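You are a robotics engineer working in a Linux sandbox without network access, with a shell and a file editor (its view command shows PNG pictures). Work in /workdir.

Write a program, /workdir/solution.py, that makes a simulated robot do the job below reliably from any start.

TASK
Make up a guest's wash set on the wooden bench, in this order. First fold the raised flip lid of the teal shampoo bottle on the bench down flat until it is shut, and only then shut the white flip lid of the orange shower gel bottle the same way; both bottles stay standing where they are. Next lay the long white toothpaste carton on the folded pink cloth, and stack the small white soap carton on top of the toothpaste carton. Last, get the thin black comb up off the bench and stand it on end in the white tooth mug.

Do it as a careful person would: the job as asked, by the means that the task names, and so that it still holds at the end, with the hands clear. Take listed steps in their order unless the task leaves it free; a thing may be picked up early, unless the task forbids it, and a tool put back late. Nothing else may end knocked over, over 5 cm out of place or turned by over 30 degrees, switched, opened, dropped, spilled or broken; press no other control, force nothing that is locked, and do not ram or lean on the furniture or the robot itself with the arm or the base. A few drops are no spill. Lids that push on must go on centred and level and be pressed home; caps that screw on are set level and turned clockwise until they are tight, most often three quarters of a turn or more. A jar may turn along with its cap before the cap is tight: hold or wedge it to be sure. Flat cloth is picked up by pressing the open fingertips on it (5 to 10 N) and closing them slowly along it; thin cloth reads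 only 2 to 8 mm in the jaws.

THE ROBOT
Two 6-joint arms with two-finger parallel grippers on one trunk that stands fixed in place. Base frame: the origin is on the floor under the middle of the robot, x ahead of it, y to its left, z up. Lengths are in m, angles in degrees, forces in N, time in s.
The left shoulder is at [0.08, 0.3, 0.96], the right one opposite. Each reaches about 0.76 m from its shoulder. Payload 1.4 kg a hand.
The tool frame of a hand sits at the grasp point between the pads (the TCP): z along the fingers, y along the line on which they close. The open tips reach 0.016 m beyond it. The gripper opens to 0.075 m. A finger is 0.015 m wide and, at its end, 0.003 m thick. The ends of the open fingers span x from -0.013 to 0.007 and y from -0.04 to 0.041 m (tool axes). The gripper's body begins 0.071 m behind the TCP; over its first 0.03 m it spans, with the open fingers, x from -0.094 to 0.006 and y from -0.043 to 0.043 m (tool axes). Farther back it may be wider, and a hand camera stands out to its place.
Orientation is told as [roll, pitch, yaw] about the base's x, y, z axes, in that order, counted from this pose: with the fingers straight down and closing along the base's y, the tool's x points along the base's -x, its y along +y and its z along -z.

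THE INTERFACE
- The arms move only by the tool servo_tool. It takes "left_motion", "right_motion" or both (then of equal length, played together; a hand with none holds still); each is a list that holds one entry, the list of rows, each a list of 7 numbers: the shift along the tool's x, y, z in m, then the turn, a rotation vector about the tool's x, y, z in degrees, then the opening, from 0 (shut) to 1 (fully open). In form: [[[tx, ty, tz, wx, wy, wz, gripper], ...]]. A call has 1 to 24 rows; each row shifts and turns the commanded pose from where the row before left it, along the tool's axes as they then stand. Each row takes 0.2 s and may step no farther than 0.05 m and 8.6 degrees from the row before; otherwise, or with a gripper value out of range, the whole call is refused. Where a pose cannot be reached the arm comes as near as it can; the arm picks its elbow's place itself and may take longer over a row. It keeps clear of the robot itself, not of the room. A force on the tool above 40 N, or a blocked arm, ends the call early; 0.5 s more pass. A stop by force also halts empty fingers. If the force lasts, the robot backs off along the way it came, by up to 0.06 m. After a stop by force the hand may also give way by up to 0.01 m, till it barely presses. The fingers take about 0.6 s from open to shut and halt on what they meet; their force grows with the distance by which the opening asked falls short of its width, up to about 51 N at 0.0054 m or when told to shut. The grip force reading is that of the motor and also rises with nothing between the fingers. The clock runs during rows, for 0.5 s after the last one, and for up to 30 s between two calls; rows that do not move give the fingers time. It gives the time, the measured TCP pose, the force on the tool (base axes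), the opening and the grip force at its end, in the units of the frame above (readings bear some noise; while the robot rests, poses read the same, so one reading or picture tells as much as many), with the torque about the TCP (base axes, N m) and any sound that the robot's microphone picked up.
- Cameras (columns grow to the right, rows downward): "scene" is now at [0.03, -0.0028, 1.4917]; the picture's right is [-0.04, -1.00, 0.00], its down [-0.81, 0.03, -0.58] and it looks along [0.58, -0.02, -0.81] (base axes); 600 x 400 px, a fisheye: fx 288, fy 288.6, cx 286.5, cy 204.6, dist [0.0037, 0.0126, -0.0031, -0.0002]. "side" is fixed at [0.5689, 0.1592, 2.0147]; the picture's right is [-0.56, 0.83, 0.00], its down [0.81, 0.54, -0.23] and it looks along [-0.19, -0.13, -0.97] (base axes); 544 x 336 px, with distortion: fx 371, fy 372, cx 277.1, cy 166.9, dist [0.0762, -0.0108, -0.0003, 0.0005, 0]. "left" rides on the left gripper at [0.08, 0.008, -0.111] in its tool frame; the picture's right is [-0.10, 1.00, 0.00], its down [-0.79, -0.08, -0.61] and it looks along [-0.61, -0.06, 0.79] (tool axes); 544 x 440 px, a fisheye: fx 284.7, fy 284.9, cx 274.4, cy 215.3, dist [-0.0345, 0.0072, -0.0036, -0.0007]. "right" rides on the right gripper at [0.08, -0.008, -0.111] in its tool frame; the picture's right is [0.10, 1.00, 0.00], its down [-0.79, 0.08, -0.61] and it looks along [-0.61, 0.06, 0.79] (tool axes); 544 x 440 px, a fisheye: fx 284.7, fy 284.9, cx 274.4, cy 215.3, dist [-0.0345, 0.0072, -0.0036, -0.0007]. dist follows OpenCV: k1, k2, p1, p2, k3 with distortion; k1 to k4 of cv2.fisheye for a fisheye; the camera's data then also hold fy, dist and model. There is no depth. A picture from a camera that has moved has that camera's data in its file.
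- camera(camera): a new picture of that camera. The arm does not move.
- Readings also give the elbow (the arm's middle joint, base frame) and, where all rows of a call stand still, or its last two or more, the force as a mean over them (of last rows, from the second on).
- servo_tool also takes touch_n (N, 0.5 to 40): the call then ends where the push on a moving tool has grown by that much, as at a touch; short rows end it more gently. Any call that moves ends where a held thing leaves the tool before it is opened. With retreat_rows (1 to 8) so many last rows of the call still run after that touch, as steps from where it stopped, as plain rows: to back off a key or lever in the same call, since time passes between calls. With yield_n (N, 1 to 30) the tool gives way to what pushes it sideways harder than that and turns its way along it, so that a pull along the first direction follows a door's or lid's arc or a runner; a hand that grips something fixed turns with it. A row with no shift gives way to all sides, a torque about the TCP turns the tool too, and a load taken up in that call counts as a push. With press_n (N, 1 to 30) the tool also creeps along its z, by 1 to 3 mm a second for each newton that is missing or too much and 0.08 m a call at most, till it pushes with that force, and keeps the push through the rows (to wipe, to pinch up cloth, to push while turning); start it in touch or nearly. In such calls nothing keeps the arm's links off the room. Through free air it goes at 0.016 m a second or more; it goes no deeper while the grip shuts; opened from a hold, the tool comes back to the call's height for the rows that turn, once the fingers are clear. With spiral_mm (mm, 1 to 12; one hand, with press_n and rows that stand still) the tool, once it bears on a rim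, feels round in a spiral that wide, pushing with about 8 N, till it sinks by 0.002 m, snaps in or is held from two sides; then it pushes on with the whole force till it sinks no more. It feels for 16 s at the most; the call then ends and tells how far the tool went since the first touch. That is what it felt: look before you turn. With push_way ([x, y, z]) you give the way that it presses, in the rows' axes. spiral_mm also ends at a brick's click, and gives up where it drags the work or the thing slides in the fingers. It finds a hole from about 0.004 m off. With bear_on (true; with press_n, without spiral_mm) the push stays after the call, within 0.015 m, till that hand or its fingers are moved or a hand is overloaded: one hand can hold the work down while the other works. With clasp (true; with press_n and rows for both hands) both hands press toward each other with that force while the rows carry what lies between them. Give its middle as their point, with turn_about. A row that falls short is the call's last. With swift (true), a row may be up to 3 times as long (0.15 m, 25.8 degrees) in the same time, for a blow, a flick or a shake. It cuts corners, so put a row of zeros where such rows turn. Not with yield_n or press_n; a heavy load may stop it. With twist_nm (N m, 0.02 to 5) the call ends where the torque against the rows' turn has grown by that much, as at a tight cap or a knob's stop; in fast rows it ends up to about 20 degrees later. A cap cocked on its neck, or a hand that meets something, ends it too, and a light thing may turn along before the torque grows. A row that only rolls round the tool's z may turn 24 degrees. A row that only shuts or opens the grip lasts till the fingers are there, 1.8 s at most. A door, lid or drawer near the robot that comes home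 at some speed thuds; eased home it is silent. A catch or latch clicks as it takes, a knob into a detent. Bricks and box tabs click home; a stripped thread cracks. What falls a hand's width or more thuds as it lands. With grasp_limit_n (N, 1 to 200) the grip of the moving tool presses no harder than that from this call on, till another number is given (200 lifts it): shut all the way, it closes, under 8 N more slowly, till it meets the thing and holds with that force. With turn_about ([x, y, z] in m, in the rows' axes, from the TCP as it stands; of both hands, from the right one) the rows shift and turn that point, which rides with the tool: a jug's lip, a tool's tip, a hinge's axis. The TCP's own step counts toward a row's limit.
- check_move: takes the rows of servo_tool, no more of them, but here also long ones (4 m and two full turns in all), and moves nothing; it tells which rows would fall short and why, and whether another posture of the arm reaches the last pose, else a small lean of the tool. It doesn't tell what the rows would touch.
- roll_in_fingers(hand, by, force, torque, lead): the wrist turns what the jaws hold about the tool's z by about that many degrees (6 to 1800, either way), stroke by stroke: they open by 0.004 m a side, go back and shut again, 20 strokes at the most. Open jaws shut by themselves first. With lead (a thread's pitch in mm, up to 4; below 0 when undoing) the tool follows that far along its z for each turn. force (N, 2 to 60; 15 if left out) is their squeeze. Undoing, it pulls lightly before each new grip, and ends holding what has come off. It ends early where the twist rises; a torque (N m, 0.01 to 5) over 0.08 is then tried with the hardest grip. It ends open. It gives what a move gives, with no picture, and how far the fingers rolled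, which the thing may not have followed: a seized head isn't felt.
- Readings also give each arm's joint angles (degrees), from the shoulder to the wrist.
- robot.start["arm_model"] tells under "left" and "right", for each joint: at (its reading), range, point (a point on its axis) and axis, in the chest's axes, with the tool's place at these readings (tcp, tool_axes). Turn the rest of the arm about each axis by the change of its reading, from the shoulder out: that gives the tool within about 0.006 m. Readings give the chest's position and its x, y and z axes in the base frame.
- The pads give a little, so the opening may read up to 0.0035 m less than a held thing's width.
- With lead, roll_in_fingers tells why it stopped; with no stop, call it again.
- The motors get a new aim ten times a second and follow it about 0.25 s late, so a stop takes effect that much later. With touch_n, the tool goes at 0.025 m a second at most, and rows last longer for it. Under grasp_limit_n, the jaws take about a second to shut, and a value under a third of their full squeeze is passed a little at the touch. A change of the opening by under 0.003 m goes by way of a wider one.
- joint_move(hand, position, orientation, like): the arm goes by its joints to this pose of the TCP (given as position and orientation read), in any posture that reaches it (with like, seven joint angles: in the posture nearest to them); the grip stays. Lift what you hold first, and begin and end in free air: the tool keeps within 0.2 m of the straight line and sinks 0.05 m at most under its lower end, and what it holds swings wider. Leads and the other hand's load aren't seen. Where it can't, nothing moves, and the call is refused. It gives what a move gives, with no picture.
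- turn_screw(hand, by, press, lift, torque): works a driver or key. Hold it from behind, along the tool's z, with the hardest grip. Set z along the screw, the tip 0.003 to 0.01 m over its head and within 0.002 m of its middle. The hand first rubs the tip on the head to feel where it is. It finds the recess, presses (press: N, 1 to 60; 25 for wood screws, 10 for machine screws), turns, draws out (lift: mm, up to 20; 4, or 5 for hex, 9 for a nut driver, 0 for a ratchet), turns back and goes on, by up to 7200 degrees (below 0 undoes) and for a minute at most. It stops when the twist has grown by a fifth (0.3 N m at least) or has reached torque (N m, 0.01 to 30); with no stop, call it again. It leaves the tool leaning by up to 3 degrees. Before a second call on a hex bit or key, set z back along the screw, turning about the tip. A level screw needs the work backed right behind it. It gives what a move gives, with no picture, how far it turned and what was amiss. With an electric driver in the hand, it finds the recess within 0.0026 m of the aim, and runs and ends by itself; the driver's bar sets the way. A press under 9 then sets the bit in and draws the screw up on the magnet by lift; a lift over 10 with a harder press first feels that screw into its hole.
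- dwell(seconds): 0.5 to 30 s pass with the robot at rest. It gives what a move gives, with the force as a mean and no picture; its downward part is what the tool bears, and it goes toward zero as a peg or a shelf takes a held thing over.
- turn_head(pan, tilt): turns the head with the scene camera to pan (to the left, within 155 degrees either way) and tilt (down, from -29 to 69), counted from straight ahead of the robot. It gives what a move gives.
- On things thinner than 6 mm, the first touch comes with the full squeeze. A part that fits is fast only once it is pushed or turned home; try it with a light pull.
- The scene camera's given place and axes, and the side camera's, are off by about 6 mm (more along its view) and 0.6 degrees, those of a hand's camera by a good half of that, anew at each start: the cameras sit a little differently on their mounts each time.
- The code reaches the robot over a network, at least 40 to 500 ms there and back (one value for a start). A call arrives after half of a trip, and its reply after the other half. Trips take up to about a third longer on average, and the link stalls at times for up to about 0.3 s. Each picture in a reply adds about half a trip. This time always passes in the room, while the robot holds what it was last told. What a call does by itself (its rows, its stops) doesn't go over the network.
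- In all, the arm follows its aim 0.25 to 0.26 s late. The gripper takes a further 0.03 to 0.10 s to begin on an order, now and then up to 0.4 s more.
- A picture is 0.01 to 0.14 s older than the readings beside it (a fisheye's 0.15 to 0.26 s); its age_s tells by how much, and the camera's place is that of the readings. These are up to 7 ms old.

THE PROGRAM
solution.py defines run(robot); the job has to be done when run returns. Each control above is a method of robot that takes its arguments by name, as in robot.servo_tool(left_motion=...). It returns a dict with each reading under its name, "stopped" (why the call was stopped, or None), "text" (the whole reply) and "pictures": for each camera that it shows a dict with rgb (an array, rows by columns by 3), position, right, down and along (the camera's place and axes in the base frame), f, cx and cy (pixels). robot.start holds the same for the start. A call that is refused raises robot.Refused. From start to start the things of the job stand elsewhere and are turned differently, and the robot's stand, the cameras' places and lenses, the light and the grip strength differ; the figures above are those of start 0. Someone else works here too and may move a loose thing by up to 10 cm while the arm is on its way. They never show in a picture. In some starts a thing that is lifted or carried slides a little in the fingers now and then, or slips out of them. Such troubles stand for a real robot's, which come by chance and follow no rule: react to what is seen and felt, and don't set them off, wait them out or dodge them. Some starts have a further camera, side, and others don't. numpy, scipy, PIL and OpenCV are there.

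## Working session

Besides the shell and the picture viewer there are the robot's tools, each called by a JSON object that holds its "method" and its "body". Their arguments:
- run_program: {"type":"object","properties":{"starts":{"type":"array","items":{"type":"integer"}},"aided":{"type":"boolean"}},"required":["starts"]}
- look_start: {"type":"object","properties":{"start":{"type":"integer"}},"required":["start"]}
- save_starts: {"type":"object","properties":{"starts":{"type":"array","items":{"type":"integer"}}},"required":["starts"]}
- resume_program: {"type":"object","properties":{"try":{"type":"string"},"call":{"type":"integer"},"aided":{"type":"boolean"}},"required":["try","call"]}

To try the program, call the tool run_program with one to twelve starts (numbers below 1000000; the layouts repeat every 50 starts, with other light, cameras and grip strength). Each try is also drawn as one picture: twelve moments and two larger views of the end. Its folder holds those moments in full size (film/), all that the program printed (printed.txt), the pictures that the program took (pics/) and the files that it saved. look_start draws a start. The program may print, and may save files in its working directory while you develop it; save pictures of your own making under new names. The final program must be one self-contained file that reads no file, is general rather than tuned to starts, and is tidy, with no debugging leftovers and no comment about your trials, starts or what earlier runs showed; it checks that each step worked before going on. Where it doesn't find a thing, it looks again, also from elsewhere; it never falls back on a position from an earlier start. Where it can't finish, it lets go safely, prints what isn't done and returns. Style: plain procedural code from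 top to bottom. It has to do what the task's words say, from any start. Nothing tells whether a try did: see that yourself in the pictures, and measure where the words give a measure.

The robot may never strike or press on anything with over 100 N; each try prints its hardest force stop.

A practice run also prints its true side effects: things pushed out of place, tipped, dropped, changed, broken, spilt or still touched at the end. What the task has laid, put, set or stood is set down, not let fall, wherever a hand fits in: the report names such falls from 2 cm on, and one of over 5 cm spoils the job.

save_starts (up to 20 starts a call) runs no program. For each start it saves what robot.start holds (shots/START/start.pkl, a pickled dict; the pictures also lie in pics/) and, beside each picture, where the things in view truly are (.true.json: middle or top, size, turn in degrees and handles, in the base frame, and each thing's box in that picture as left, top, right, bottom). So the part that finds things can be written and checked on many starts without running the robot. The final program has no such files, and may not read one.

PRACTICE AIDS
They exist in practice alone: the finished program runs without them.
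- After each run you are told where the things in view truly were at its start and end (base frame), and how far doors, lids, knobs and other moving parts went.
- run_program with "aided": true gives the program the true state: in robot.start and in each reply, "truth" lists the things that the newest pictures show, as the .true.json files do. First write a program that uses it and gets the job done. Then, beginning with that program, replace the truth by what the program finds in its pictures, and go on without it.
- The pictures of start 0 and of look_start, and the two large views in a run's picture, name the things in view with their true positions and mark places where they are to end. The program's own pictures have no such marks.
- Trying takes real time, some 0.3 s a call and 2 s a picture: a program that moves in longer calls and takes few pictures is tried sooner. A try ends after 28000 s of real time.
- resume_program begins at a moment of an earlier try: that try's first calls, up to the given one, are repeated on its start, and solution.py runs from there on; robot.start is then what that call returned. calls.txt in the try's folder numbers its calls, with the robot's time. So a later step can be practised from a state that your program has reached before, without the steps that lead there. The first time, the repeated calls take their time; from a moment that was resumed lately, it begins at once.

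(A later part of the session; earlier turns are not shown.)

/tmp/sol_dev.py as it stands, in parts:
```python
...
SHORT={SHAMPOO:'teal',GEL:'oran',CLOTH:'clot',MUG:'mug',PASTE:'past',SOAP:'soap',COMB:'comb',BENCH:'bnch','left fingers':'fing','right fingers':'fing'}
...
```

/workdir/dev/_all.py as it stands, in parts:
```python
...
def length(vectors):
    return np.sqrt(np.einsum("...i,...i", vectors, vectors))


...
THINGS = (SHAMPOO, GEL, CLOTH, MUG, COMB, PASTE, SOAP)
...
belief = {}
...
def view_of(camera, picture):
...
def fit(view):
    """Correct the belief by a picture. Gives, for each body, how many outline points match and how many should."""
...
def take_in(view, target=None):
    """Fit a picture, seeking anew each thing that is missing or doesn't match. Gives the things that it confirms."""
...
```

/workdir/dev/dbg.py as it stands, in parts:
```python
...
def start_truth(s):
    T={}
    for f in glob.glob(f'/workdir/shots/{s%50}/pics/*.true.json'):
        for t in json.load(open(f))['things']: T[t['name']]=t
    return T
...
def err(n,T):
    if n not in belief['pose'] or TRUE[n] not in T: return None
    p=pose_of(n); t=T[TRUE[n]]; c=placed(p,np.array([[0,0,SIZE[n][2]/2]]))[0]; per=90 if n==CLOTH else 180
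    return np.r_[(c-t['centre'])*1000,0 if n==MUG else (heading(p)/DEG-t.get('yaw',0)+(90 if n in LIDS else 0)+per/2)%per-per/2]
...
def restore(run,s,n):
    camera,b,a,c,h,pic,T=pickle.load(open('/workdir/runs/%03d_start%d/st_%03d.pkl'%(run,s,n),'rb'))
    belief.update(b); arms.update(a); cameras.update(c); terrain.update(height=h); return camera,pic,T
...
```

```bash
cd /workdir && cat src/f_task.py; cat dev/hooks.py
```

```text
# ---------------------------------------------------------------- the lids

LID_PUSHER = shift(z=0.016)
# Where the fingertips go, as (forward, up) from the hinge. They meet the lid rising and well below its rim:
# a level push at the rim jams the lid and tips the bottle.
LID_LOOK = (-0.06, 0.04)
LID_SWEEP = ((-0.036, 0.004), (-0.028, 0.012), (-0.02, 0.02), (-0.016, 0.025), (-0.011, 0.03), (-0.003, 0.032),
             (0.005, 0.032), (0.013, 0.031), (0.022, 0.026), (0.027, 0.02), (0.03, 0.014))
LID_CLEAR = (0.025, 0.04)


def lid_poses(name, turned, marks):
    forward, up = np.array(marks, float).T
    return pose_of(name) @ HINGES[name] @ shift(forward, 0, up) @ turned[..., None, :, :] @ inverse(LID_PUSHER)


def plan_lid(name):
    """The hand and its orientation, in the bottle's frame, for folding a lid down."""
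    yaw, lean = combinations(np.arange(-40, 41, 10), (50, 55, 60, 65, 70, 75))
    turned = turn(Z, yaw * DEG) @ turn(Y, -lean * DEG) @ DOWN
    routes = lid_poses(name, turned, (LID_LOOK, LID_SWEEP[0], LID_SWEEP[-1], LID_CLEAR))
    (_, index), hand = min(((easiest(hand, routes, abs(yaw) / 15 + abs(lean - 65) / 10, SHUT_GAP, touch=(name,)), hand)
                            for hand in HANDS), key=lambda plan: plan[0][0])
    if index is None:
        raise RuntimeError("can't reach the lid")
    return hand, turned[index]


def lid_looks_shut(view, name):
    """Whether a picture fits better with the lid down than raised; the belief takes the better one."""
    before, trials = copy.deepcopy(belief), []
    for angle in (LID_OPEN, 0.0):
        belief.update(copy.deepcopy(before))
        belief["lid"][name] = angle
        matched, expected = fit(view)[name]
        trials.append((matched - 0.5 * expected, copy.deepcopy(belief)))
    belief.update(max(trials, key=lambda trial: trial[0])[1])
    return trials[1][0] > max(trials[0][0], 0)


def shut_lid(robot, name):
    find(robot, (name,))
    hand, turned = plan_lid(name)
    set_fingers(robot, hand, SHUT_GAP)
    travel(robot, hand, joints_for(hand, lid_poses(name, turned, [LID_LOOK])[0]))
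    if name not in look(robot, hand, name)["seen"]:
        raise RuntimeError("the bottle isn't where it was")
    settle(robot, hand, lid_poses(name, turned, LID_SWEEP[:1])[0])
    if name not in look(robot, hand, name)["seen"]:
        raise RuntimeError("the bottle isn't where it was")
    sweep = lid_poses(name, turned, LID_SWEEP)
    settle(robot, hand, sweep[0])
    clicked, pressed = "click" in follow(robot, hand, joints_for(hand, sweep[1:]), pressing=True), False
    for depth in np.arange(0.004, 0.04, 0.004):
        if not clicked and not pressed:
            clicked = "click" in glide(robot, hand, shift(z=-depth) @ sweep[-1], pressing=True)
            pressed = off_by(hand, sweep[-1])[Z] + depth > 0.02
    for pose in lid_poses(name, turned, (LID_CLEAR, LID_LOOK)):
        glide(robot, hand, pose)
    blur(name, 0.001, 0.2 * DEG)
    shut = lid_looks_shut(view_of(hand, robot.camera(camera=hand)["pictures"][hand]), name)
    park(robot, hand)
    return shut and (clicked or pressed)


# ---------------------------------------------------------------- picking up and setting down

def moved_since(name, pose):
    corners = box(*SIZE[name])
    return length(placed(pose_of(name), corners) - placed(pose, corners)).max()


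def pick_up(robot, name):
    """Come near a thing, looking again on the way, grip it and lift it. Gives the hand and the place planned for it."""
    hand = None
    for _ in range(4):
        planned, last_hand = pose_of(name).copy(), hand
        cost, hand, grip, stopover = plan_transfer(name, planned, onward_costs(name))
        if np.isinf(cost):
            raise RuntimeError("can't reach the " + name)
        if last_hand not in (None, hand):
            park(robot, last_hand)
        opened, squared = GRIPS[name][0][grip], GRIPS[name][1][grip]
        set_fingers(robot, hand, OPEN_GAP[name])
        travel(robot, hand, joints_for(hand, pick_routes(hand, name, planned @ opened)[0]))
        if name not in look(robot, hand, name)["seen"] or moved_since(name, planned) > 0.03:
            raise RuntimeError("the " + name + " isn't where it was")
        if moved_since(name, planned) > 0.012:
            continue
        settle(robot, hand, pick_routes(hand, name, pose_of(name) @ opened)[1])
        if name in look(robot, hand, name)["seen"] and moved_since(name, planned) < 0.016:
            break
        glide(robot, hand, backed_off(tool(hand), 0.04))
    else:
        raise RuntimeError("the " + name + " can't be made out from near")
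    _, near, grasp, _ = pick_routes(hand, name, pose_of(name) @ opened)
    settle(robot, hand, near)
    if name == COMB:
        glide(robot, hand, backed_off(grasp, 0.008))
        bear_down(robot, hand, grasp, (0.007, 0.011, 0.015))
    else:
        glide(robot, hand, backed_off(grasp, 0.018), pressing=True)
        glide(robot, hand, grasp, pressing=True)
        if length(off_by(hand, grasp)) > 0.012:
            raise RuntimeError("the fingers came down on something")
    set_fingers(robot, hand, 0.0)
    belief["handled"].add(name)
    if not grips_width_of(hand, name):
        raise RuntimeError("missed the " + name)
    put(name, inverse(squared), IN_FINGERS, hand)
    glide(robot, hand, shift(z=LIFT) @ grasp)
    settle(robot, hand, shift(z=LIFT) @ grasp)
    look(robot, hand)
    return hand, stopover


def set_down(robot, hand, name, places):
    """Carry the held thing to the best of the places that a function gives, lower it till it rests, and let go."""
    for _ in range(4):
        index = plan_place(hand, name, belief["pose"][name], places())[1]
        if index is None:
            raise RuntimeError("can't set the " + name + " down as it is held")
        planned = place_routes(name, places()[0][index], belief["pose"][name])[0]
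        travel(robot, hand, joints_for(hand, planned))
        look(robot, "scene", places()[2][0])
        look(robot, hand)
        if belief["missing"] & set(places()[2]):
            raise RuntimeError("the place for the " + name + " isn't where it was")
        goal = places()[0][index]
        above, half_way, there, away = route = place_routes(name, goal, belief["pose"][name])
        offset, rotation = difference(planned, above)
        if length(offset) < 0.012 and length(rotation) < 5 * DEG and joint_room(joints_for(hand, route)).min() > DEG:
            break
    else:
        raise RuntimeError("the " + name + " won't keep still")
    corners = placed(goal, box(*SIZE[name]))
    foot = placed(inverse(there), corners[np.argsort(corners[:, Z])[:8]].mean(0)[None])
    settle(robot, hand, above, foot)
    if name == COMB:
        for share in (0.25, 0.45, 0.7):
            step = shift(*(share * (there - above)[:3, 3])) @ above
            glide(robot, hand, step, pressing=True)
            if off_by(hand, step)[Z] > 0.012:
                glide(robot, hand, above)
                raise RuntimeError("the comb caught on the mug")
    else:
        settle(robot, hand, half_way, foot)
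    if not bear_down(robot, hand, there, (0.0, 0.005, 0.01, 0.015, 0.02, 0.025)):
        raise RuntimeError("nothing bears the " + name)
    let_go(robot, hand, name)
    glide(robot, hand, tool(hand) @ inverse(there) @ away)


def let_go(robot, hand, name):
    put(name, pose_of(name), SET_DOWN)
    set_fingers(robot, hand, FULL_GAP)


def lose(name):
    """Take a thing to have fallen flat about under where it was; the comb, if that was the mug, may stand in it."""
    pose = pose_of(name)
    put(name, shift(*pose[:2, 3], surface_under(pose[:3, 3])) @ turn(Z, heading(pose)), DISTURBED)
    belief["missing"].add(name)
    if name == COMB and lies_over(MUG, pose[:3, 3], 0.03):
        del belief["pose"][COMB]


def transfer(robot, name, onto):
    """Bring a thing to its goal, by way of a new grip where needed. Gives the hand that set it down there."""
    for _ in range(3):
        hand, stopover = belief["holder"].get(name), None
        if not hand:
            find(robot, (name, onto))
            hand, stopover = pick_up(robot, name)
        if stopover is None:
            set_down(robot, hand, name, lambda: goals(hand, name))
            return hand
        poses, _, touch = spare_places(name, stopover[:3, 3])
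        offsets, turns = difference(stopover, poses)
        places = (np.r_[stopover[None], poses], np.r_[0, 1 + length(offsets) / 0.02 + length(turns) / 0.2], touch)
        set_down(robot, hand, name, lambda: places)
        look(robot, hand, name)
        park(robot, hand)
    raise RuntimeError("found no grip that brings the " + name + " to its place")


def rests_on(name, base):
    """Whether a thing lies level on another, well inside its edges."""
    pose = pose_of(name)
    height = placed(inverse(pose_of(base)), pose[None, :3, 3])[0, Z]
    return lies_over(base, pose[:3, 3], -0.2 * SIZE[base][Y]) and abs(height - SIZE[base][Z]) < 0.014 and pose[Z, Z] > 0.98


def lay_carton(robot, name):
    base = CLOTH if name == PASTE else PASTE
    hand = transfer(robot, name, base)
    look(robot, hand, name)
    park(robot, hand)
    find(robot, (name, CLOTH))
    return rests_on(PASTE, CLOTH) and rests_on(name, base)


def comb_in_mug(view):
    """Whether a dark strip rises out of the mug's mouth in one of the ways that the comb can lean there."""
    eye, rim = pose_of(view["camera"]), placed(pose_of(MUG), np.array([[0, 0, SIZE[MUG][Z]]]))[0]
    way, lean = combinations(np.arange(0, 360, 4), np.arange(0, 25, 2)) * DEG
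    axes = pose_of(MUG) @ turn(Z, way) @ shift(x=-0.045 * lean, z=0.009) @ turn(Y, lean)
    points = placed(axes, block([0], [0], np.linspace(0.04, 0.16, 25)))
    rays = points - eye[:3, 3]
    in_mouth = length(eye[:3, 3] + rays * (rim[Z] - eye[Z, 3]) / rays[..., Z:] - rim) < 0.031
    pixels, clear = project(view, eye, points)
    clear &= in_mouth | (points[..., Z] > rim[Z])
    clear &= ~covered(eye[:3, 3], points, thing_solids((MUG, COMB)) + robot_solids(view["camera"]), 0.004)
    width = int(0.06 * view["lens"]["f"] / length(rim - eye[:3, 3]))
    darker = cv2.morphologyEx(view["maps"]["light"], cv2.MORPH_BLACKHAT, np.ones((width, width)))
    darkness = np.minimum(sample(np.minimum(darker, 0.2 - view["maps"]["light"]), pixels), 0.7)
    inside, outside = ((darkness * part).sum(1) / np.maximum(part.sum(1), 3) for part in (clear & in_mouth, clear & ~in_mouth))
    return np.minimum(inside, outside).max() > (0.6 if view["camera"] in HANDS else 0.4)


def comb_stands(robot):
    """Whether the comb shows in the mug, from above or else from nearer."""
    mouth = pose_of(MUG)[:3, 3] + [0, 0, SIZE[MUG][Z]]
    hand = nearer_hand(mouth)
    for aside in (None, -20, 40):
        view = look(robot, "scene", MUG) if aside is None else look_at(robot, hand, mouth, aside, target=MUG)
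        belief["pose"].pop(COMB, None)
        belief["missing"].add(COMB)
        stands = view and comb_in_mug(view)
        park(robot, hand)
        if stands:
            return True
    return False


def rake_comb(robot, hand, route, end):
    """Draw the comb along the bench with the shut fingertips."""
    planned = pose_of(COMB).copy()
    set_fingers(robot, hand, SHUT_GAP)
    travel(robot, hand, joints_for(hand, planned @ route[0]))
    for pose in (backed_off(route[1], 0.02), route[1]):
        if COMB not in look(robot, hand, COMB)["seen"] or moved_since(COMB, planned) > 0.016:
            raise RuntimeError("the comb isn't where it was")
        settle(robot, hand, pose_of(COMB) @ pose)
    _, _, down, drawn, lifted = pose_of(COMB) @ route
    bear_down(robot, hand, down, (0.005, 0.009, 0.013))
    glide(robot, hand, shift(z=-0.007) @ drawn, pressing=True)
    put(COMB, pose_of(COMB) @ end, JUST_FOUND)
    glide(robot, hand, lifted)
    park(robot, hand)


def stand_comb(robot, name):
    if comb_may_be_in_mug() and comb_stands(robot):
        return True
    for _ in range(0 if belief["holder"].get(COMB) else 2):
        find(robot, (COMB, MUG))
        rake = plan_rake()
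        if not rake:
            break
        rake_comb(robot, *rake)
    hand = transfer(robot, name, MUG)
    lose(COMB)
    park(robot, hand)
    return comb_stands(robot)


# ---------------------------------------------------------------- the job

def clear_hands(robot):
    """After a trouble: put down what is held, open the hands and take them out of the way."""
    for hand in HANDS:
        name = held_by(hand)
        if name:
            set_fingers(robot, hand, 0.0)
        if name and arms[hand]["gap"] > 0.02:
            places = spare_places(name, pose_of(name)[:3, 3])
            set_down(robot, hand, name, lambda: places)
        elif name:
            lose(name)
        if not parked(hand):
            if arms[hand]["opening"] == 0:
                set_fingers(robot, hand, FULL_GAP if name != COMB else OPEN_GAP[COMB])
            routes = np.stack([backed_off(tool(hand), 0.05), tool(hand) @ shift(z=-0.05), shift(z=0.03) @ tool(hand)])
            index = easiest(hand, routes[:, None], np.arange(3.0), arms[hand]["gap"], least=-0.01)[1]
            if index is not None:
                glide(robot, hand, routes[index])
            park(robot, hand)


def give_up_hold(robot, hand):
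    """Lower what is still held till something bears it, and let go."""
    start = tool(hand)
    bear_down(robot, hand, start, np.arange(0.005, start[Z, 3] - BENCH_TOP + 0.01, 0.005))
    let_go(robot, hand, held_by(hand))
    glide(robot, hand, backed_off(tool(hand), 0.05))


STEPS = (("shut the shampoo bottle's lid", shut_lid, SHAMPOO),
         ("shut the shower gel bottle's lid", shut_lid, GEL),
         ("lay the toothpaste carton on the cloth", lay_carton, PASTE),
         ("stack the soap carton on the toothpaste carton", lay_carton, SOAP),
         ("stand the comb in the mug", stand_comb, COMB))


def attempt(robot, action, *arguments):
    try:
        return action(robot, *arguments)
    except (RuntimeError, robot.Refused) as trouble:
        print("Trouble:", trouble)
        return False


def persist(robot, tries, action, *arguments):
    for _ in range(tries):
        if attempt(robot, action, *arguments):
            return True
        attempt(robot, clear_hands)
    return False


def run(robot):
    begin(robot.start)
    find_bench(view_of("scene", robot.start["pictures"]["scene"]))
    persist(robot, 2, survey)
    for number, (_, action, name) in enumerate(STEPS):
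        if not persist(robot, 10, action, name):
            for hand in filter(held_by, HANDS):
                attempt(robot, give_up_hold, hand)
            print("Not done:", "; ".join(text for text, _, _ in STEPS[number:]))
            return
    print("The wash set is made up.")




# ================= dev hooks
import pickle, time, traceback, sys
np.set_printoptions(suppress=True,precision=1,linewidth=220)
TRUE={SHAMPOO:'shampoo bottle',GEL:'shower gel bottle',CLOTH:'folded cleaning cloth',MUG:'tooth mug',PASTE:'toothpaste box',SOAP:'soap box',COMB:'comb'}
SHORT={SHAMPOO:'teal',GEL:'oran',CLOTH:'clot',MUG:'mug',PASTE:'past',SOAP:'soap',COMB:'comb',BENCH:'bnch','left fingers':'fing','right fingers':'fing'}
DEV={'n':0,'truth':{},'depth':0,'tally':None,'clock':0,'f':None}
def log(*a):
    if DEV['f'] is None: DEV['f']=open('out.txt','w')
    DEV['f'].write('%3d '%DEV['n']+' '*DEV['depth']+' '.join(str(x) for x in a)+'\n'); DEV['f'].flush()
class Proxy:
    def __init__(s,r): s.r=r; s.start=r.start; s.Refused=r.Refused
    def __getattr__(s,k):
        f=getattr(s.r,k)
        def g(**kw):
            DEV['n']+=1; r=f(**kw); DEV['last']=r
            if k=='camera': DEV['truth']={t['name']:t for t in (r.get('truth') or [])}; DEV['pic']=r['pictures'][kw['camera']]
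            if r.get('stopped') or r.get('heard'): log('!!',k,'stopped',r.get('stopped'),'heard',r.get('heard'))
            return r
        return g
def _err(n):
    T=DEV['truth']
    if n not in belief['pose'] or TRUE[n] not in T: return ''
    p=pose_of(n); t=T[TRUE[n]]; c=placed(p,np.array([[0,0,SIZE[n][2]/2]]))[0]; per=90 if n==CLOTH else 180
    e=(c-t['centre'])*1000
    return '[%.0f %.0f %.0f%s]'%(*e,'' if n==MUG or t.get('tilt',0)>20 else ' %.0fd'%((heading(p)/DEG-t.get('yaw',0)+(90 if n in LIDS else 0)+per/2)%per-per/2))
def _overlay(view):
    im=(np.clip(view['rgb']/255,0,1)**.75*255).astype(np.uint8); eye=pose_of(view['camera'])
    try:
        o,c,p,n,_=outlines(view)
        for a in project(view,eye,p)[0]: cv2.circle(im,tuple(np.round(a).astype(int)),1,(0,255,0),-1)
    except Exception: pass
    cv2.putText(im,'%d %s'%(DEV['n'],view['camera']),(4,16),0,.55,(255,255,0),2)
    cv2.imwrite('ov_%03d.jpg'%DEV['n'],im[...,::-1],[1,88])
_fit=fit
def fit(view):
    t=_fit(view); DEV['tallies'].append(t); return t
DEV['tallies']=[]
_view_of=view_of
def view_of(camera,picture):
    pickle.dump((camera,belief,arms,cameras,terrain['height'],picture,DEV['truth']),open('st_%03d.pkl'%DEV['n'],'wb'))
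    return _view_of(camera,picture)
_take_in=take_in
def take_in(view,target=None):
    DEV['tallies']=[]; t0=time.process_time(); seen=_take_in(view,target); k=len(DEV['tallies']); dt=time.process_time()-t0
    b=copy.deepcopy(belief); t=_fit(view); belief.update(b)
    log('look',view['camera'][0],'f%d'%k,' '.join('%s%s %d/%d%s'%('' if n in seen or n not in THINGS else '?',SHORT[n],*t[n],_err(n) if n in THINGS else '') for n in t if t[n][1] and n!=BENCH),('MISSING '+' '.join(SHORT[n] for n in belief['missing'])) if belief['missing'] else '')
    _overlay(view); return seen
def _gdesc(n,g):
    o=GRIPS[n][0][g]; r=Rotation.from_matrix((o@DOWN)[:3,:3]).as_euler('ZXY',degrees=True)
    return 'x%.0f yaw%.0f roll%.0f lean%.0f'%(o[0,3]*1000,r[0],r[1],-r[2])
def _wrap(name,after=None,before=True):
    f=globals()[name]
    def g(*a,**k):
        if before: log('>',name,*[SHORT.get(x,x) for x in a if isinstance(x,str)]); DEV['depth']+=1
        try: r=f(*a,**k)
        finally:
            if before: DEV['depth']-=1
        if after: log('=',name,after(r,*a,**k))
        return r
    globals()[name]=g
for _n in ('survey','find','pick_up','set_down','rake_comb','clear_hands'):
    if _n in globals(): _wrap(_n)
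_wrap('plan_transfer',lambda r,n,p,o:'%s %.0f: %.1f %s %s %s'%(p[:2,3]*100,heading(p)/DEG,r[0],r[1],r[2] is not None and _gdesc(n,r[2]),r[3] is not None and (r[3][:2,3]*100,round(heading(r[3])/DEG))),False)
_wrap('plan_lid',lambda r,n:(r[0],Rotation.from_matrix((r[1]@DOWN)[:3,:3]).as_euler('ZXY',degrees=True)),False)
_wrap('lid_looks_shut',lambda r,v,n:(_overlay(v),r,[t[n] for t in DEV['tallies'][-2:]],DEV['truth'].get(TRUE[n]+' flip lid',{}).get('now'))[1:],False)
_wrap('comb_in_mug',lambda r,*a:r,False)
_wrap('rests_on',lambda r,n,b:(r,SHORT[n],placed(inverse(pose_of(b)),pose_of(n)[None,:3,3])[0]*1000),False)
_wrap('set_fingers',lambda r,rb,h,g,*a:'%s %.3f -> %.4f'%(h[0],g,arms[h]['gap']),False)
_wrap('bear_down',lambda r,rb,h,g,d:(r,off_by(h,g)*1000),False)
_wrap('settle',lambda r,rb,h,g,p=PAD:(off_by(h,g,p)*1000,round(length(difference(tool(h),g)[1])/DEG,1)),False)
_wrap('free_path',lambda r,h,g,*a:(h[0],len(r),(g/DEG).round()),False)
def attempt(robot, action, *arguments):
    log('#',action.__name__,*arguments); t0=time.process_time()
    try:
        r=action(robot, *arguments); log('# ->',r,'cpu %.0f'%(time.process_time()-t0)); return r
    except (RuntimeError, robot.Refused) as trouble:
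        tb=traceback.extract_tb(sys.exc_info()[2]); log('TROUBLE',trouble,[f.name for f in tb if f.name not in('g','attempt')])
        print("Trouble at",DEV['n'],trouble); return False
_run=run
def run(robot):
    try: _run(Proxy(robot))
    except Exception:
        log(traceback.format_exc()); raise
```

```bash
cd /workdir && cp -r src src_bak5 && cat dev/ed.py dev/load.py dev/dbg.py; echo ------; cat dev/v6.py; echo ------; cat dev/w3.py; echo -----; cat dev/u1.py; echo ----; cat lg.sh; ls; ls runs 2>/dev/null | head -40
```

```text
class F:
    def __init__(s,n):
        import glob; s.p=glob.glob('/workdir/src/%s_*.py'%n)[0]; s.s=open(s.p).read()
    def rep(s,a,b):
        assert s.s.count(a)==1,(s.s.count(a),a); s.s=s.s.replace(a,b); open(s.p,'w').write(s.s)
    def fn(s,name,new):
        """replace a top-level function"""
        import re
        m=re.search(r'^def %s\(.*?(?=^\S|\Z)'%name,s.s[s.s.index('def %s('%name):].replace('\ndef ','\ndef ',1),re.S|re.M)
        i=s.s.index('def %s('%name); j=re.search(r'\n(?=[^\s)])',s.s[i:]); j=i+j.start()+1 if j else len(s.s)
        s.s=s.s[:i]+(new.strip('\n')+'\n\n\n' if new.strip() else '')+s.s[j:]
        if j>=len(s.s): s.s=s.s.rstrip('\n')+'\n'
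        open(s.p,'w').write(s.s)
import glob
SRC=''.join(open(f).read() for f in sorted(glob.glob('/workdir/src/?_*.py')))
open('/workdir/dev/_all.py','w').write(SRC)
exec(compile(SRC,'/workdir/dev/_all.py','exec')); exec(open('/workdir/dev/dbg.py').read())
# offline helpers; exec'd on top of the program's namespace
import pickle, sys, time, glob, json
np.set_printoptions(suppress=True,precision=2,linewidth=200)
TRUE={SHAMPOO:'shampoo bottle',GEL:'shower gel bottle',CLOTH:'folded cleaning cloth',MUG:'tooth mug',PASTE:'toothpaste box',SOAP:'soap box',COMB:'comb'}
SHORT={SHAMPOO:'teal',GEL:'oran',CLOTH:'clot',MUG:'mug',PASTE:'past',SOAP:'soap',COMB:'comb',BENCH:'bnch','left fingers':'fing','right fingers':'fing'}
def start_truth(s):
    T={}
    for f in glob.glob(f'/workdir/shots/{s%50}/pics/*.true.json'):
        for t in json.load(open(f))['things']: T[t['name']]=t
    return T
def true_pose(T,n):
    t=T[TRUE[n]]; return shift(t['centre'][0],t['centre'][1],BENCH_TOP)@turn(Z,0 if n in(SHAMPOO,GEL,MUG) else t['yaw']*DEG)
def err(n,T):
    if n not in belief['pose'] or TRUE[n] not in T: return None
    p=pose_of(n); t=T[TRUE[n]]; c=placed(p,np.array([[0,0,SIZE[n][2]/2]]))[0]; per=90 if n==CLOTH else 180
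    return np.r_[(c-t['centre'])*1000,0 if n==MUG else (heading(p)/DEG-t.get('yaw',0)+(90 if n in LIDS else 0)+per/2)%per-per/2]
def sheet(ims,cols,name):
    h=max(i.shape[0] for i in ims); w=max(i.shape[1] for i in ims); rows=-(-len(ims)//cols)
    W=np.zeros((rows*h,cols*w,3),np.uint8)
    for i,m in enumerate(ims):
        if m.ndim==2: m=np.dstack([m]*3)
        W[i//cols*h:i//cols*h+m.shape[0],i%cols*w:i%cols*w+m.shape[1]]=m
    cv2.imwrite(name,W[...,::-1])
def overlay(view,S=1,mask=False):
    im=cv2.resize((np.clip(view['rgb']/255,0,1)**.75*255).astype(np.uint8),None,fx=S,fy=S,interpolation=cv2.INTER_CUBIC); eye=pose_of(view['camera'])
    o,c,p,n,_=outlines(view)
    for a in project(view,eye,p)[0]: cv2.circle(im,tuple(np.round((a+.5)*S-.5).astype(int)),1,(0,255,0),-1)
    if mask:
        for ow,part,pose in robot_solids(view['camera']):
            P=placed(pose,(part['skin'][:,None]+part['radius']*unit(block(*[(-1,0,1)]*3))).reshape(-1,3)); uv,ok=project(view,eye,P)
            if ok.sum()>3: cv2.polylines(im,[cv2.convexHull((uv[ok]*S).astype(np.int32))],True,(255,0,0),1)
    return im
def tstr(t): return ' '.join('%s %d/%d'%(SHORT[n],*t[n]) for n in t if t[n][1])
def restore(run,s,n):
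    camera,b,a,c,h,pic,T=pickle.load(open('/workdir/runs/%03d_start%d/st_%03d.pkl'%(run,s,n),'rb'))
    belief.update(b); arms.update(a); cameras.update(c); terrain.update(height=h); return camera,pic,T
def marks(view,S=1,only=None):
    im=cv2.resize((np.clip(view['rgb']/255,0,1)**.7*255).astype(np.uint8),None,fx=S,fy=S,interpolation=cv2.INTER_CUBIC); px,m,pl,fo,ow=view['dbg']
    for a,x,y,f,o in zip(px,m,pl,fo,ow):
        if only is None or o==only: cv2.circle(im,tuple(np.round((a+.5)*S-.5).astype(int)),1 if S<2 else 2,(0,255,0) if x else (255,255,0) if not y else (255,0,255) if f else (255,0,0),-1)
    return im
def crop(view,name,size=300):
    px,m,pl,fo,ow=view['dbg']; p=px[ow==name]; c=(p.min(0)+p.max(0))/2; h=max(30,(p.max(0)-p.min(0)).max()/2+12); S=size/2/h
    im=marks(view,S,name); im=cv2.copyMakeBorder(im,size,size,size,size,0); x,y=(c*S+size/2).astype(int); return im[y:y+size,x:x+size].copy()
def cases(spec):
    for run,s,hi in spec:
        for f in sorted(glob.glob('/workdir/runs/%03d_start%d/st_*.pkl'%(run,s))):
            if int(f[-7:-4])<=hi: yield run,s,int(f[-7:-4])
GOOD=[(10,0,130),(11,1,180),(11,2,42),(11,3,42),(11,4,125),(11,5,39),(11,9,27),(11,12,41),(11,24,39)]
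------
exec(open('/workdir/dev/load.py').read())
src=SRC[SRC.index('def search'):SRC.index('def find_bench')].replace('scores, poses = np.array(scores), []','scores, poses = np.array(scores), []; LAST[name]=(scores.max(0).copy(),grid)')
LAST={}; exec(src); R={n:[] for n in THINGS}
for s in map(int,sys.argv[1:]):
    st=pickle.load(open(f'shots/{s}/start.pkl','rb')); T=start_truth(s)
    begin(st); v=view_of('scene',st['pictures']['scene']); find_bench(v); take_in(v); o=[]
    for n in THINGS:
        sc,g=LAST[n]; d=length((g-true_pose(T,n)[:3,3])[...,:2]); o.append('%s %.2f/%.2f%s'%(SHORT[n],sc[d<.04].max(),sc[d>.1].max(),'*' if n in belief['missing'] else ' '))
    print('%2d'%s,' '.join(o))
------
exec(open('/workdir/dev/load.py').read())
run,s,n=map(int,sys.argv[1:4]); name=eval(sys.argv[4])
cam,pic,T=restore(run,s,n); v=view_of(cam,pic); T=dict(start_truth(s),**T) if len(sys.argv)>5 else T
ims=[]; f0=fit
def fit(view):
    p=pose_of(name).copy() if name in belief['pose'] else None; t=f0(view)
    if p is not None and t[name][1]:
        print(p[:2,3].round(3),'->',pose_of(name)[:2,3].round(3),tstr(t),'merit %.0f'%merit(t)); ims.append(crop(view,name))
    return t
print(take_in(v)); print(T[TRUE[name]]['centre'])
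sheet(ims[:12],4,'view/a.png')
-----
exec(open('/workdir/dev/load.py').read())
ims=[]; fit0=fit; last={}
for s in map(int,sys.argv[1:]):
    st=pickle.load(open(f'shots/{s}/start.pkl','rb')); T=start_truth(s); t0=time.process_time()
    begin(st); v=view_of('scene',st['pictures']['scene']); find_bench(v); seen=take_in(v); t1=time.process_time()-t0
    b=copy.deepcopy(belief); t=fit(v); belief.update(b)
    print(s,'%.1fs'%t1,' '.join('%s %s'%(SHORT[n],'--' if err(n,T) is None else '%d/%d[%.0f %.0f]'%(*t[n],length(err(n,T)[:2]),err(n,T)[3])) for n in THINGS),'bench %.0f'%((pose_of(BENCH)[0,3]-T['shampoo bottle']['centre'][0]+.129)*1000))
    ims.append(overlay(v,1.4,True)[70:420])
sheet(ims[:6],2,'view/a.png')
----
#!/bin/sh
# lg.sh run start from to [things-to-drop]
awk -v a=$3 -v b=$4 '$1+0>=a && $1+0<=b' /workdir/runs/$(printf %03d $1)_start$2/out.txt | grep -v "> find" | sed -E "s/ \??(${5:-fing}) [0-9]+\/[0-9]+(\[[^]]*\])?//g; s/np.float64//g; s/array//g; s/  +/ /g" | cut -c1-200
dev
lg.sh
mk.sh
ov.py
pics
runs
shots
solution.py
src
src_bak1
src_bak2
src_bak3
src_bak4
src_bak5
start0
tab.py
tab2.py
view
003_start0
004_start0
005_start0
006_start0
007_start0
008_start0
009_start0
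010_start0
011_start1
011_start12
011_start2
011_start24
011_start3
011_start4
011_start5
011_start9
012_start2
013_start2
014_start2
015_start1
016_start1
017_start12
017_start2
017_start24
017_start3
017_start5
017_start9
018_start1
018_start11
018_start15
018_start16
018_start17
018_start20
018_start21
018_start6
018_start7
018_start8
019_start20
020_start15
020_start20
```

```bash
cd /workdir && export OPENBLAS_NUM_THREADS=1 && ./lg.sh 23 39 0 30 fing | head -30; python dev/w3.py 23 39 6 SHAMPOO 1
```

```text
 0 # g
 0 > survey
 6 look s f16 oran 57/64 clot 35/38[6 2 -0 1d] comb 27/29[-3 1 0 -1d] past 24/37[5 7 -0 1d] soap 36/36[-1 4 -0 -1d] MISSING mug teal
 6 = free_path ('l', 1, ([-32., -6., 93., 73., 0., -5.]))
 8 look l f1 oran 15/15[-1 -3 0 -0d] clot 31/32[6 -1 -0 1d] comb 30/30[-2 -3 -0 -1d] past 25/28[3 3 -0 1d] soap 43/49[-1 -0 0 -1d] MISSING mug teal
 8 = free_path ('l', 1, ([-10., 22., 68., 61., 7., -61.]))
 10 look l f2 teal 24/27[298 462 1 3d] clot 85/94[1 -0 -0 1d] past 34/34[-2 2 0 2d] ?soap 0/2[-3 -1 0 -0d] MISSING mug
 10 = free_path ('l', 1, ([ 6., 0., 93., 58., -7., 49.]))
 12 look l f1 teal 14/15 oran 63/81 clot 19/19[-2 -0 -0 1d] comb 25/26[-5 -3 -0 0d] past 70/76[-5 1 0 1d] soap 29/29[-6 -1 -0 -0d] MISSING mug
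 12 = free_path ('l', 1, ([70., 0., 85., 85., 0., 0.]))
 13 = free_path ('r', 1, ([ 31., -27., 114., 66., 9., -46.]))
 15 look r f2 oran 25/27[-7 -2 1 1d] ?clot 10/10[-3 -1 -0 1d] mug 30/36[-2 -2 0] comb 48/50[-7 -3 -0 0d] soap 15/15[-7 -2 -0 -0d] 
 15 = free_path ('r', 1, ([ 0., 4., 82., 65., -7., 62.]))
 17 look r f5 oran 21/21[-7 -4 1 1d] mug 24/47[-4 -5 -2] comb 16/21[-7 -6 -0 0d] 
 17 = free_path ('r', 1, ([-70., 0., 85., 85., 0., 0.]))
 18 # -> True cpu 15
 18 # shut_lid shampoo bottle
 19 look s f2 ?teal 25/59 oran 58/65 clot 35/38[-4 -2 -0 1d] mug 24/36[-6 -3 0] comb 27/30[-7 -5 -0 0d] past 23/37[-6 -0 0 1d] soap 34/34[-8 -2 -0 -0d] 
 19 = free_path ('l', 1, ([-3., 35., 58., 48., 0., -5.]))
 21 look l f3 ?teal 31/60 clot 60/62[-4 -1 -0 2d] ?past 11/25[-7 -1 0 1d] 
 21 = free_path ('l', 1, ([70., 0., 85., 85., 0., 0.]))
 24 look s f6 ?teal 29/59 oran 60/68 clot 36/38[-4 -2 -0 2d] mug 26/36[-5 -4 0] comb 29/31[-7 -6 -0 0d] past 22/37[-6 -1 0 1d] soap 26/26[-8 -3 -0 -0d] 
 26 look s f2 ?teal 24/62 oran 57/65 clot 35/38[-4 -2 -0 2d] mug 27/36[-5 -4 0] comb 26/29[-7 -5 -0 0d] past 27/37[-6 -1 0 1d] soap 26/26[-8 -3 -0 -0d] 
 28 look s f6 ?teal 25/59 oran 58/65 clot 35/38[-4 -2 -0 2d] mug 27/36[-4 -4 0] comb 26/28[-7 -6 -0 0d] past 22/37[-6 -1 0 1d] soap 26/26[-8 -3 -0 -0d] 
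 28 = free_path ('l', 1, ([15., 10., 84., 71., 12., 31.]))
 30 look l f1 teal 13/13 oran 68/75 clot 32/35[-4 -2 -0 1d] ?mug 3/14[-4 -4 0] comb 18/18[-7 -6 -0 0d] past 59/59[-6 -2 0 0d] soap 34/36[-7 -3 -0 -0d] 
 30 = free_path ('l', 1, ([70., 0., 85., 85., 0., 0.]))
[ 0.46 -0.2 ] -> [ 0.47 -0.2 ] teal 39/63 bnch 45/45 merit 41
[ 0.52 -0.24] -> [ 0.49 -0.22] teal 37/60 bnch 45/45 merit 40
{'comb', 'toothpaste carton', 'soap carton', 'pink cloth', 'shower gel bottle'}
[0.46, -0.2, 0.947]
```

View /workdir/view/a.png

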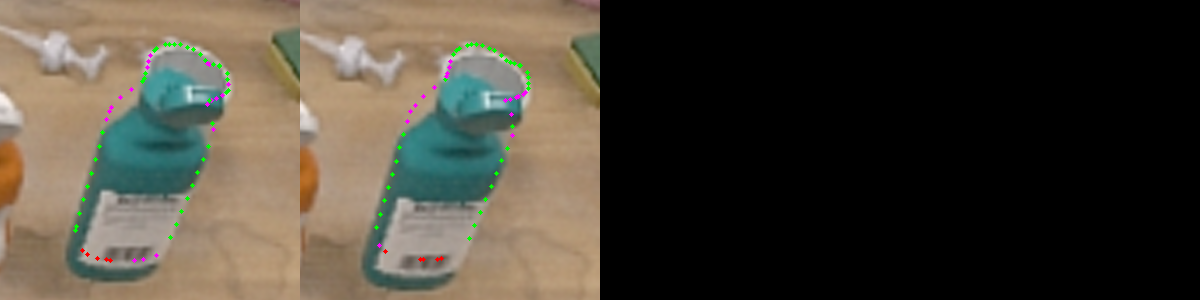

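```bash
cd /workdir && export OPENBLAS_NUM_THREADS=1 && cat > dev/x1.py <<'E'
# first scene look of every saved run: what is found, and how well
exec(open('/workdir/dev/load.py').read())
done=set()
for d in sorted(glob.glob('runs/0*_start*'),reverse=True):
    run,s=int(d[5:8]),int(d.split('start')[1])
    if run<18 or s in done or (len(sys.argv)>1 and str(s) not in sys.argv[1:]): continue
    for f in sorted(glob.glob(d+'/st_*.pkl'))[:3]:
        n=int(f[-7:-4])
        if n==0: continue
        cam,pic,T=restore(run,s,n)
        if cam!='scene' or len(belief['missing'])<7: break
        done.add(s); T=dict(start_truth(s),**T); v=view_of(cam,pic); take_in(v)
        b=copy.deepcopy(belief); t=fit(v); belief.update(b)
        print(run,'%2d'%s,' '.join('%s %s'%(SHORT[n],'--' if err(n,T) is None else '%d/%d[%.0f]'%(*t[n],length(err(n,T)[:2]))) for n in THINGS)); break
E
python dev/x1.py > /tmp/x1_old.txt; cat /tmp/x1_old.txt
```

```text
23 39 teal -- oran 57/64[2] clot 35/38[6] mug -- comb 27/29[3] past 24/37[9] soap 36/36[4]
23 38 teal 58/59[3] oran 54/70[2] clot 33/35[2] mug 34/36[5] comb 36/37[2] past 31/37[3] soap 36/36[4]
23 37 teal 54/58[25] oran 60/67[23] clot 36/38[23] mug 34/36[30] comb 35/35[21] past 36/37[23] soap 31/34[19]
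23 34 teal 53/58[12] oran 57/65[10] clot 37/38[9] mug 34/36[21] comb 37/37[13] past 35/35[12] soap 20/24[11]
23 33 teal 56/57[8] oran 60/66[7] clot 36/38[8] mug 34/36[8] comb 33/37[7] past 37/37[8] soap 35/35[4]
23 32 teal 46/58[7] oran 57/67[6] clot 35/38[9] mug 24/24[12] comb 37/37[7] past 34/37[8] soap 28/28[5]
23 30 teal 54/59[13] oran 59/66[12] clot 35/36[11] mug 33/36[13] comb 22/22[13] past 37/37[15] soap 34/35[13]
23 29 teal 50/57[7] oran 56/65[5] clot 28/31[7] mug -- comb 33/34[7] past 32/37[9] soap 29/34[6]
22 28 teal 55/57[20] oran 63/67[20] clot 35/38[21] mug 36/36[24] comb 34/37[20] past 32/37[24] soap 36/36[18]
22 27 teal 49/59[10] oran 53/63[10] clot 35/38[13] mug -- comb 30/34[10] past 35/37[10] soap 35/36[9]
22 23 teal 52/61[4] oran 59/66[4] clot 37/38[5] mug -- comb 21/21[3] past 37/37[7] soap 34/34[4]
22 19 teal 54/58[6] oran 54/65[5] clot 30/31[6] mug 36/36[13] comb 35/36[5] past 35/37[5] soap 33/33[4]
22 18 teal 53/58[11] oran 58/68[9] clot 37/38[8] mug 34/36[16] comb 36/37[10] past 34/37[8] soap 30/35[9]
22 14 teal 53/56[17] oran 52/62[16] clot 37/38[20] mug 36/36[20] comb 37/37[15] past 36/37[21] soap 30/35[14]
22 13 teal 55/59[13] oran 55/63[12] clot 36/38[14] mug 35/36[17] comb 37/37[12] past 37/37[13] soap 33/34[11]
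22 10 teal 57/59[7] oran 58/64[5] clot 36/38[7] mug 31/36[15] comb 30/30[5] past 35/37[6] soap 26/26[4]
21  4 teal 56/62[8] oran 65/69[6] clot 36/38[8] mug -- comb 29/34[8] past 32/37[8] soap 30/30[6]
21 36 teal 56/60[2] oran 54/63[3] clot 35/38[4] mug -- comb 35/37[3] past 37/37[7] soap 26/26[6]
21 35 teal 56/57[13] oran 60/68[13] clot 35/37[24] mug 36/36[12] comb 35/37[12] past 36/36[29] soap 31/36[18]
21 31 teal 56/60[11] oran 54/64[10] clot 28/31[12] mug -- comb 36/37[12] past 37/37[14] soap 29/29[11]
21 22 teal 55/61[12] oran 57/66[14] clot 34/38[14] mug 34/36[13] comb 37/37[13] past 34/37[11] soap 31/36[11]Traceback (most recent call last):
  File "/workdir/dev/x1.py", line 12, in <module>
    done.add(s); T=dict(start_truth(s),**T); v=view_of(cam,pic); take_in(v)
                                                                 ~~~~~~~^^^
  File "/workdir/dev/_all.py", line 653, in take_in
    tally = fit(view)
  File "/workdir/dev/_all.py", line 547, in fit
    owners, colours, points, outward, plain = outlines(view)
                                              ~~~~~~~~^^^^^^
  File "/workdir/dev/_all.py", line 499, in outlines
    items = thing_solids() + robot_solids(camera) + [(BENCH, SHAPES[BENCH][0], pose_of(BENCH))]
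                                                                               ~~~~~~~^^^^^^^
  File "/workdir/dev/_all.py", line 300, in pose_of
    holder = belief["holder"][name]
             ~~~~~~~~~~~~~~~~^^^^^^
KeyError: 'bench'
```

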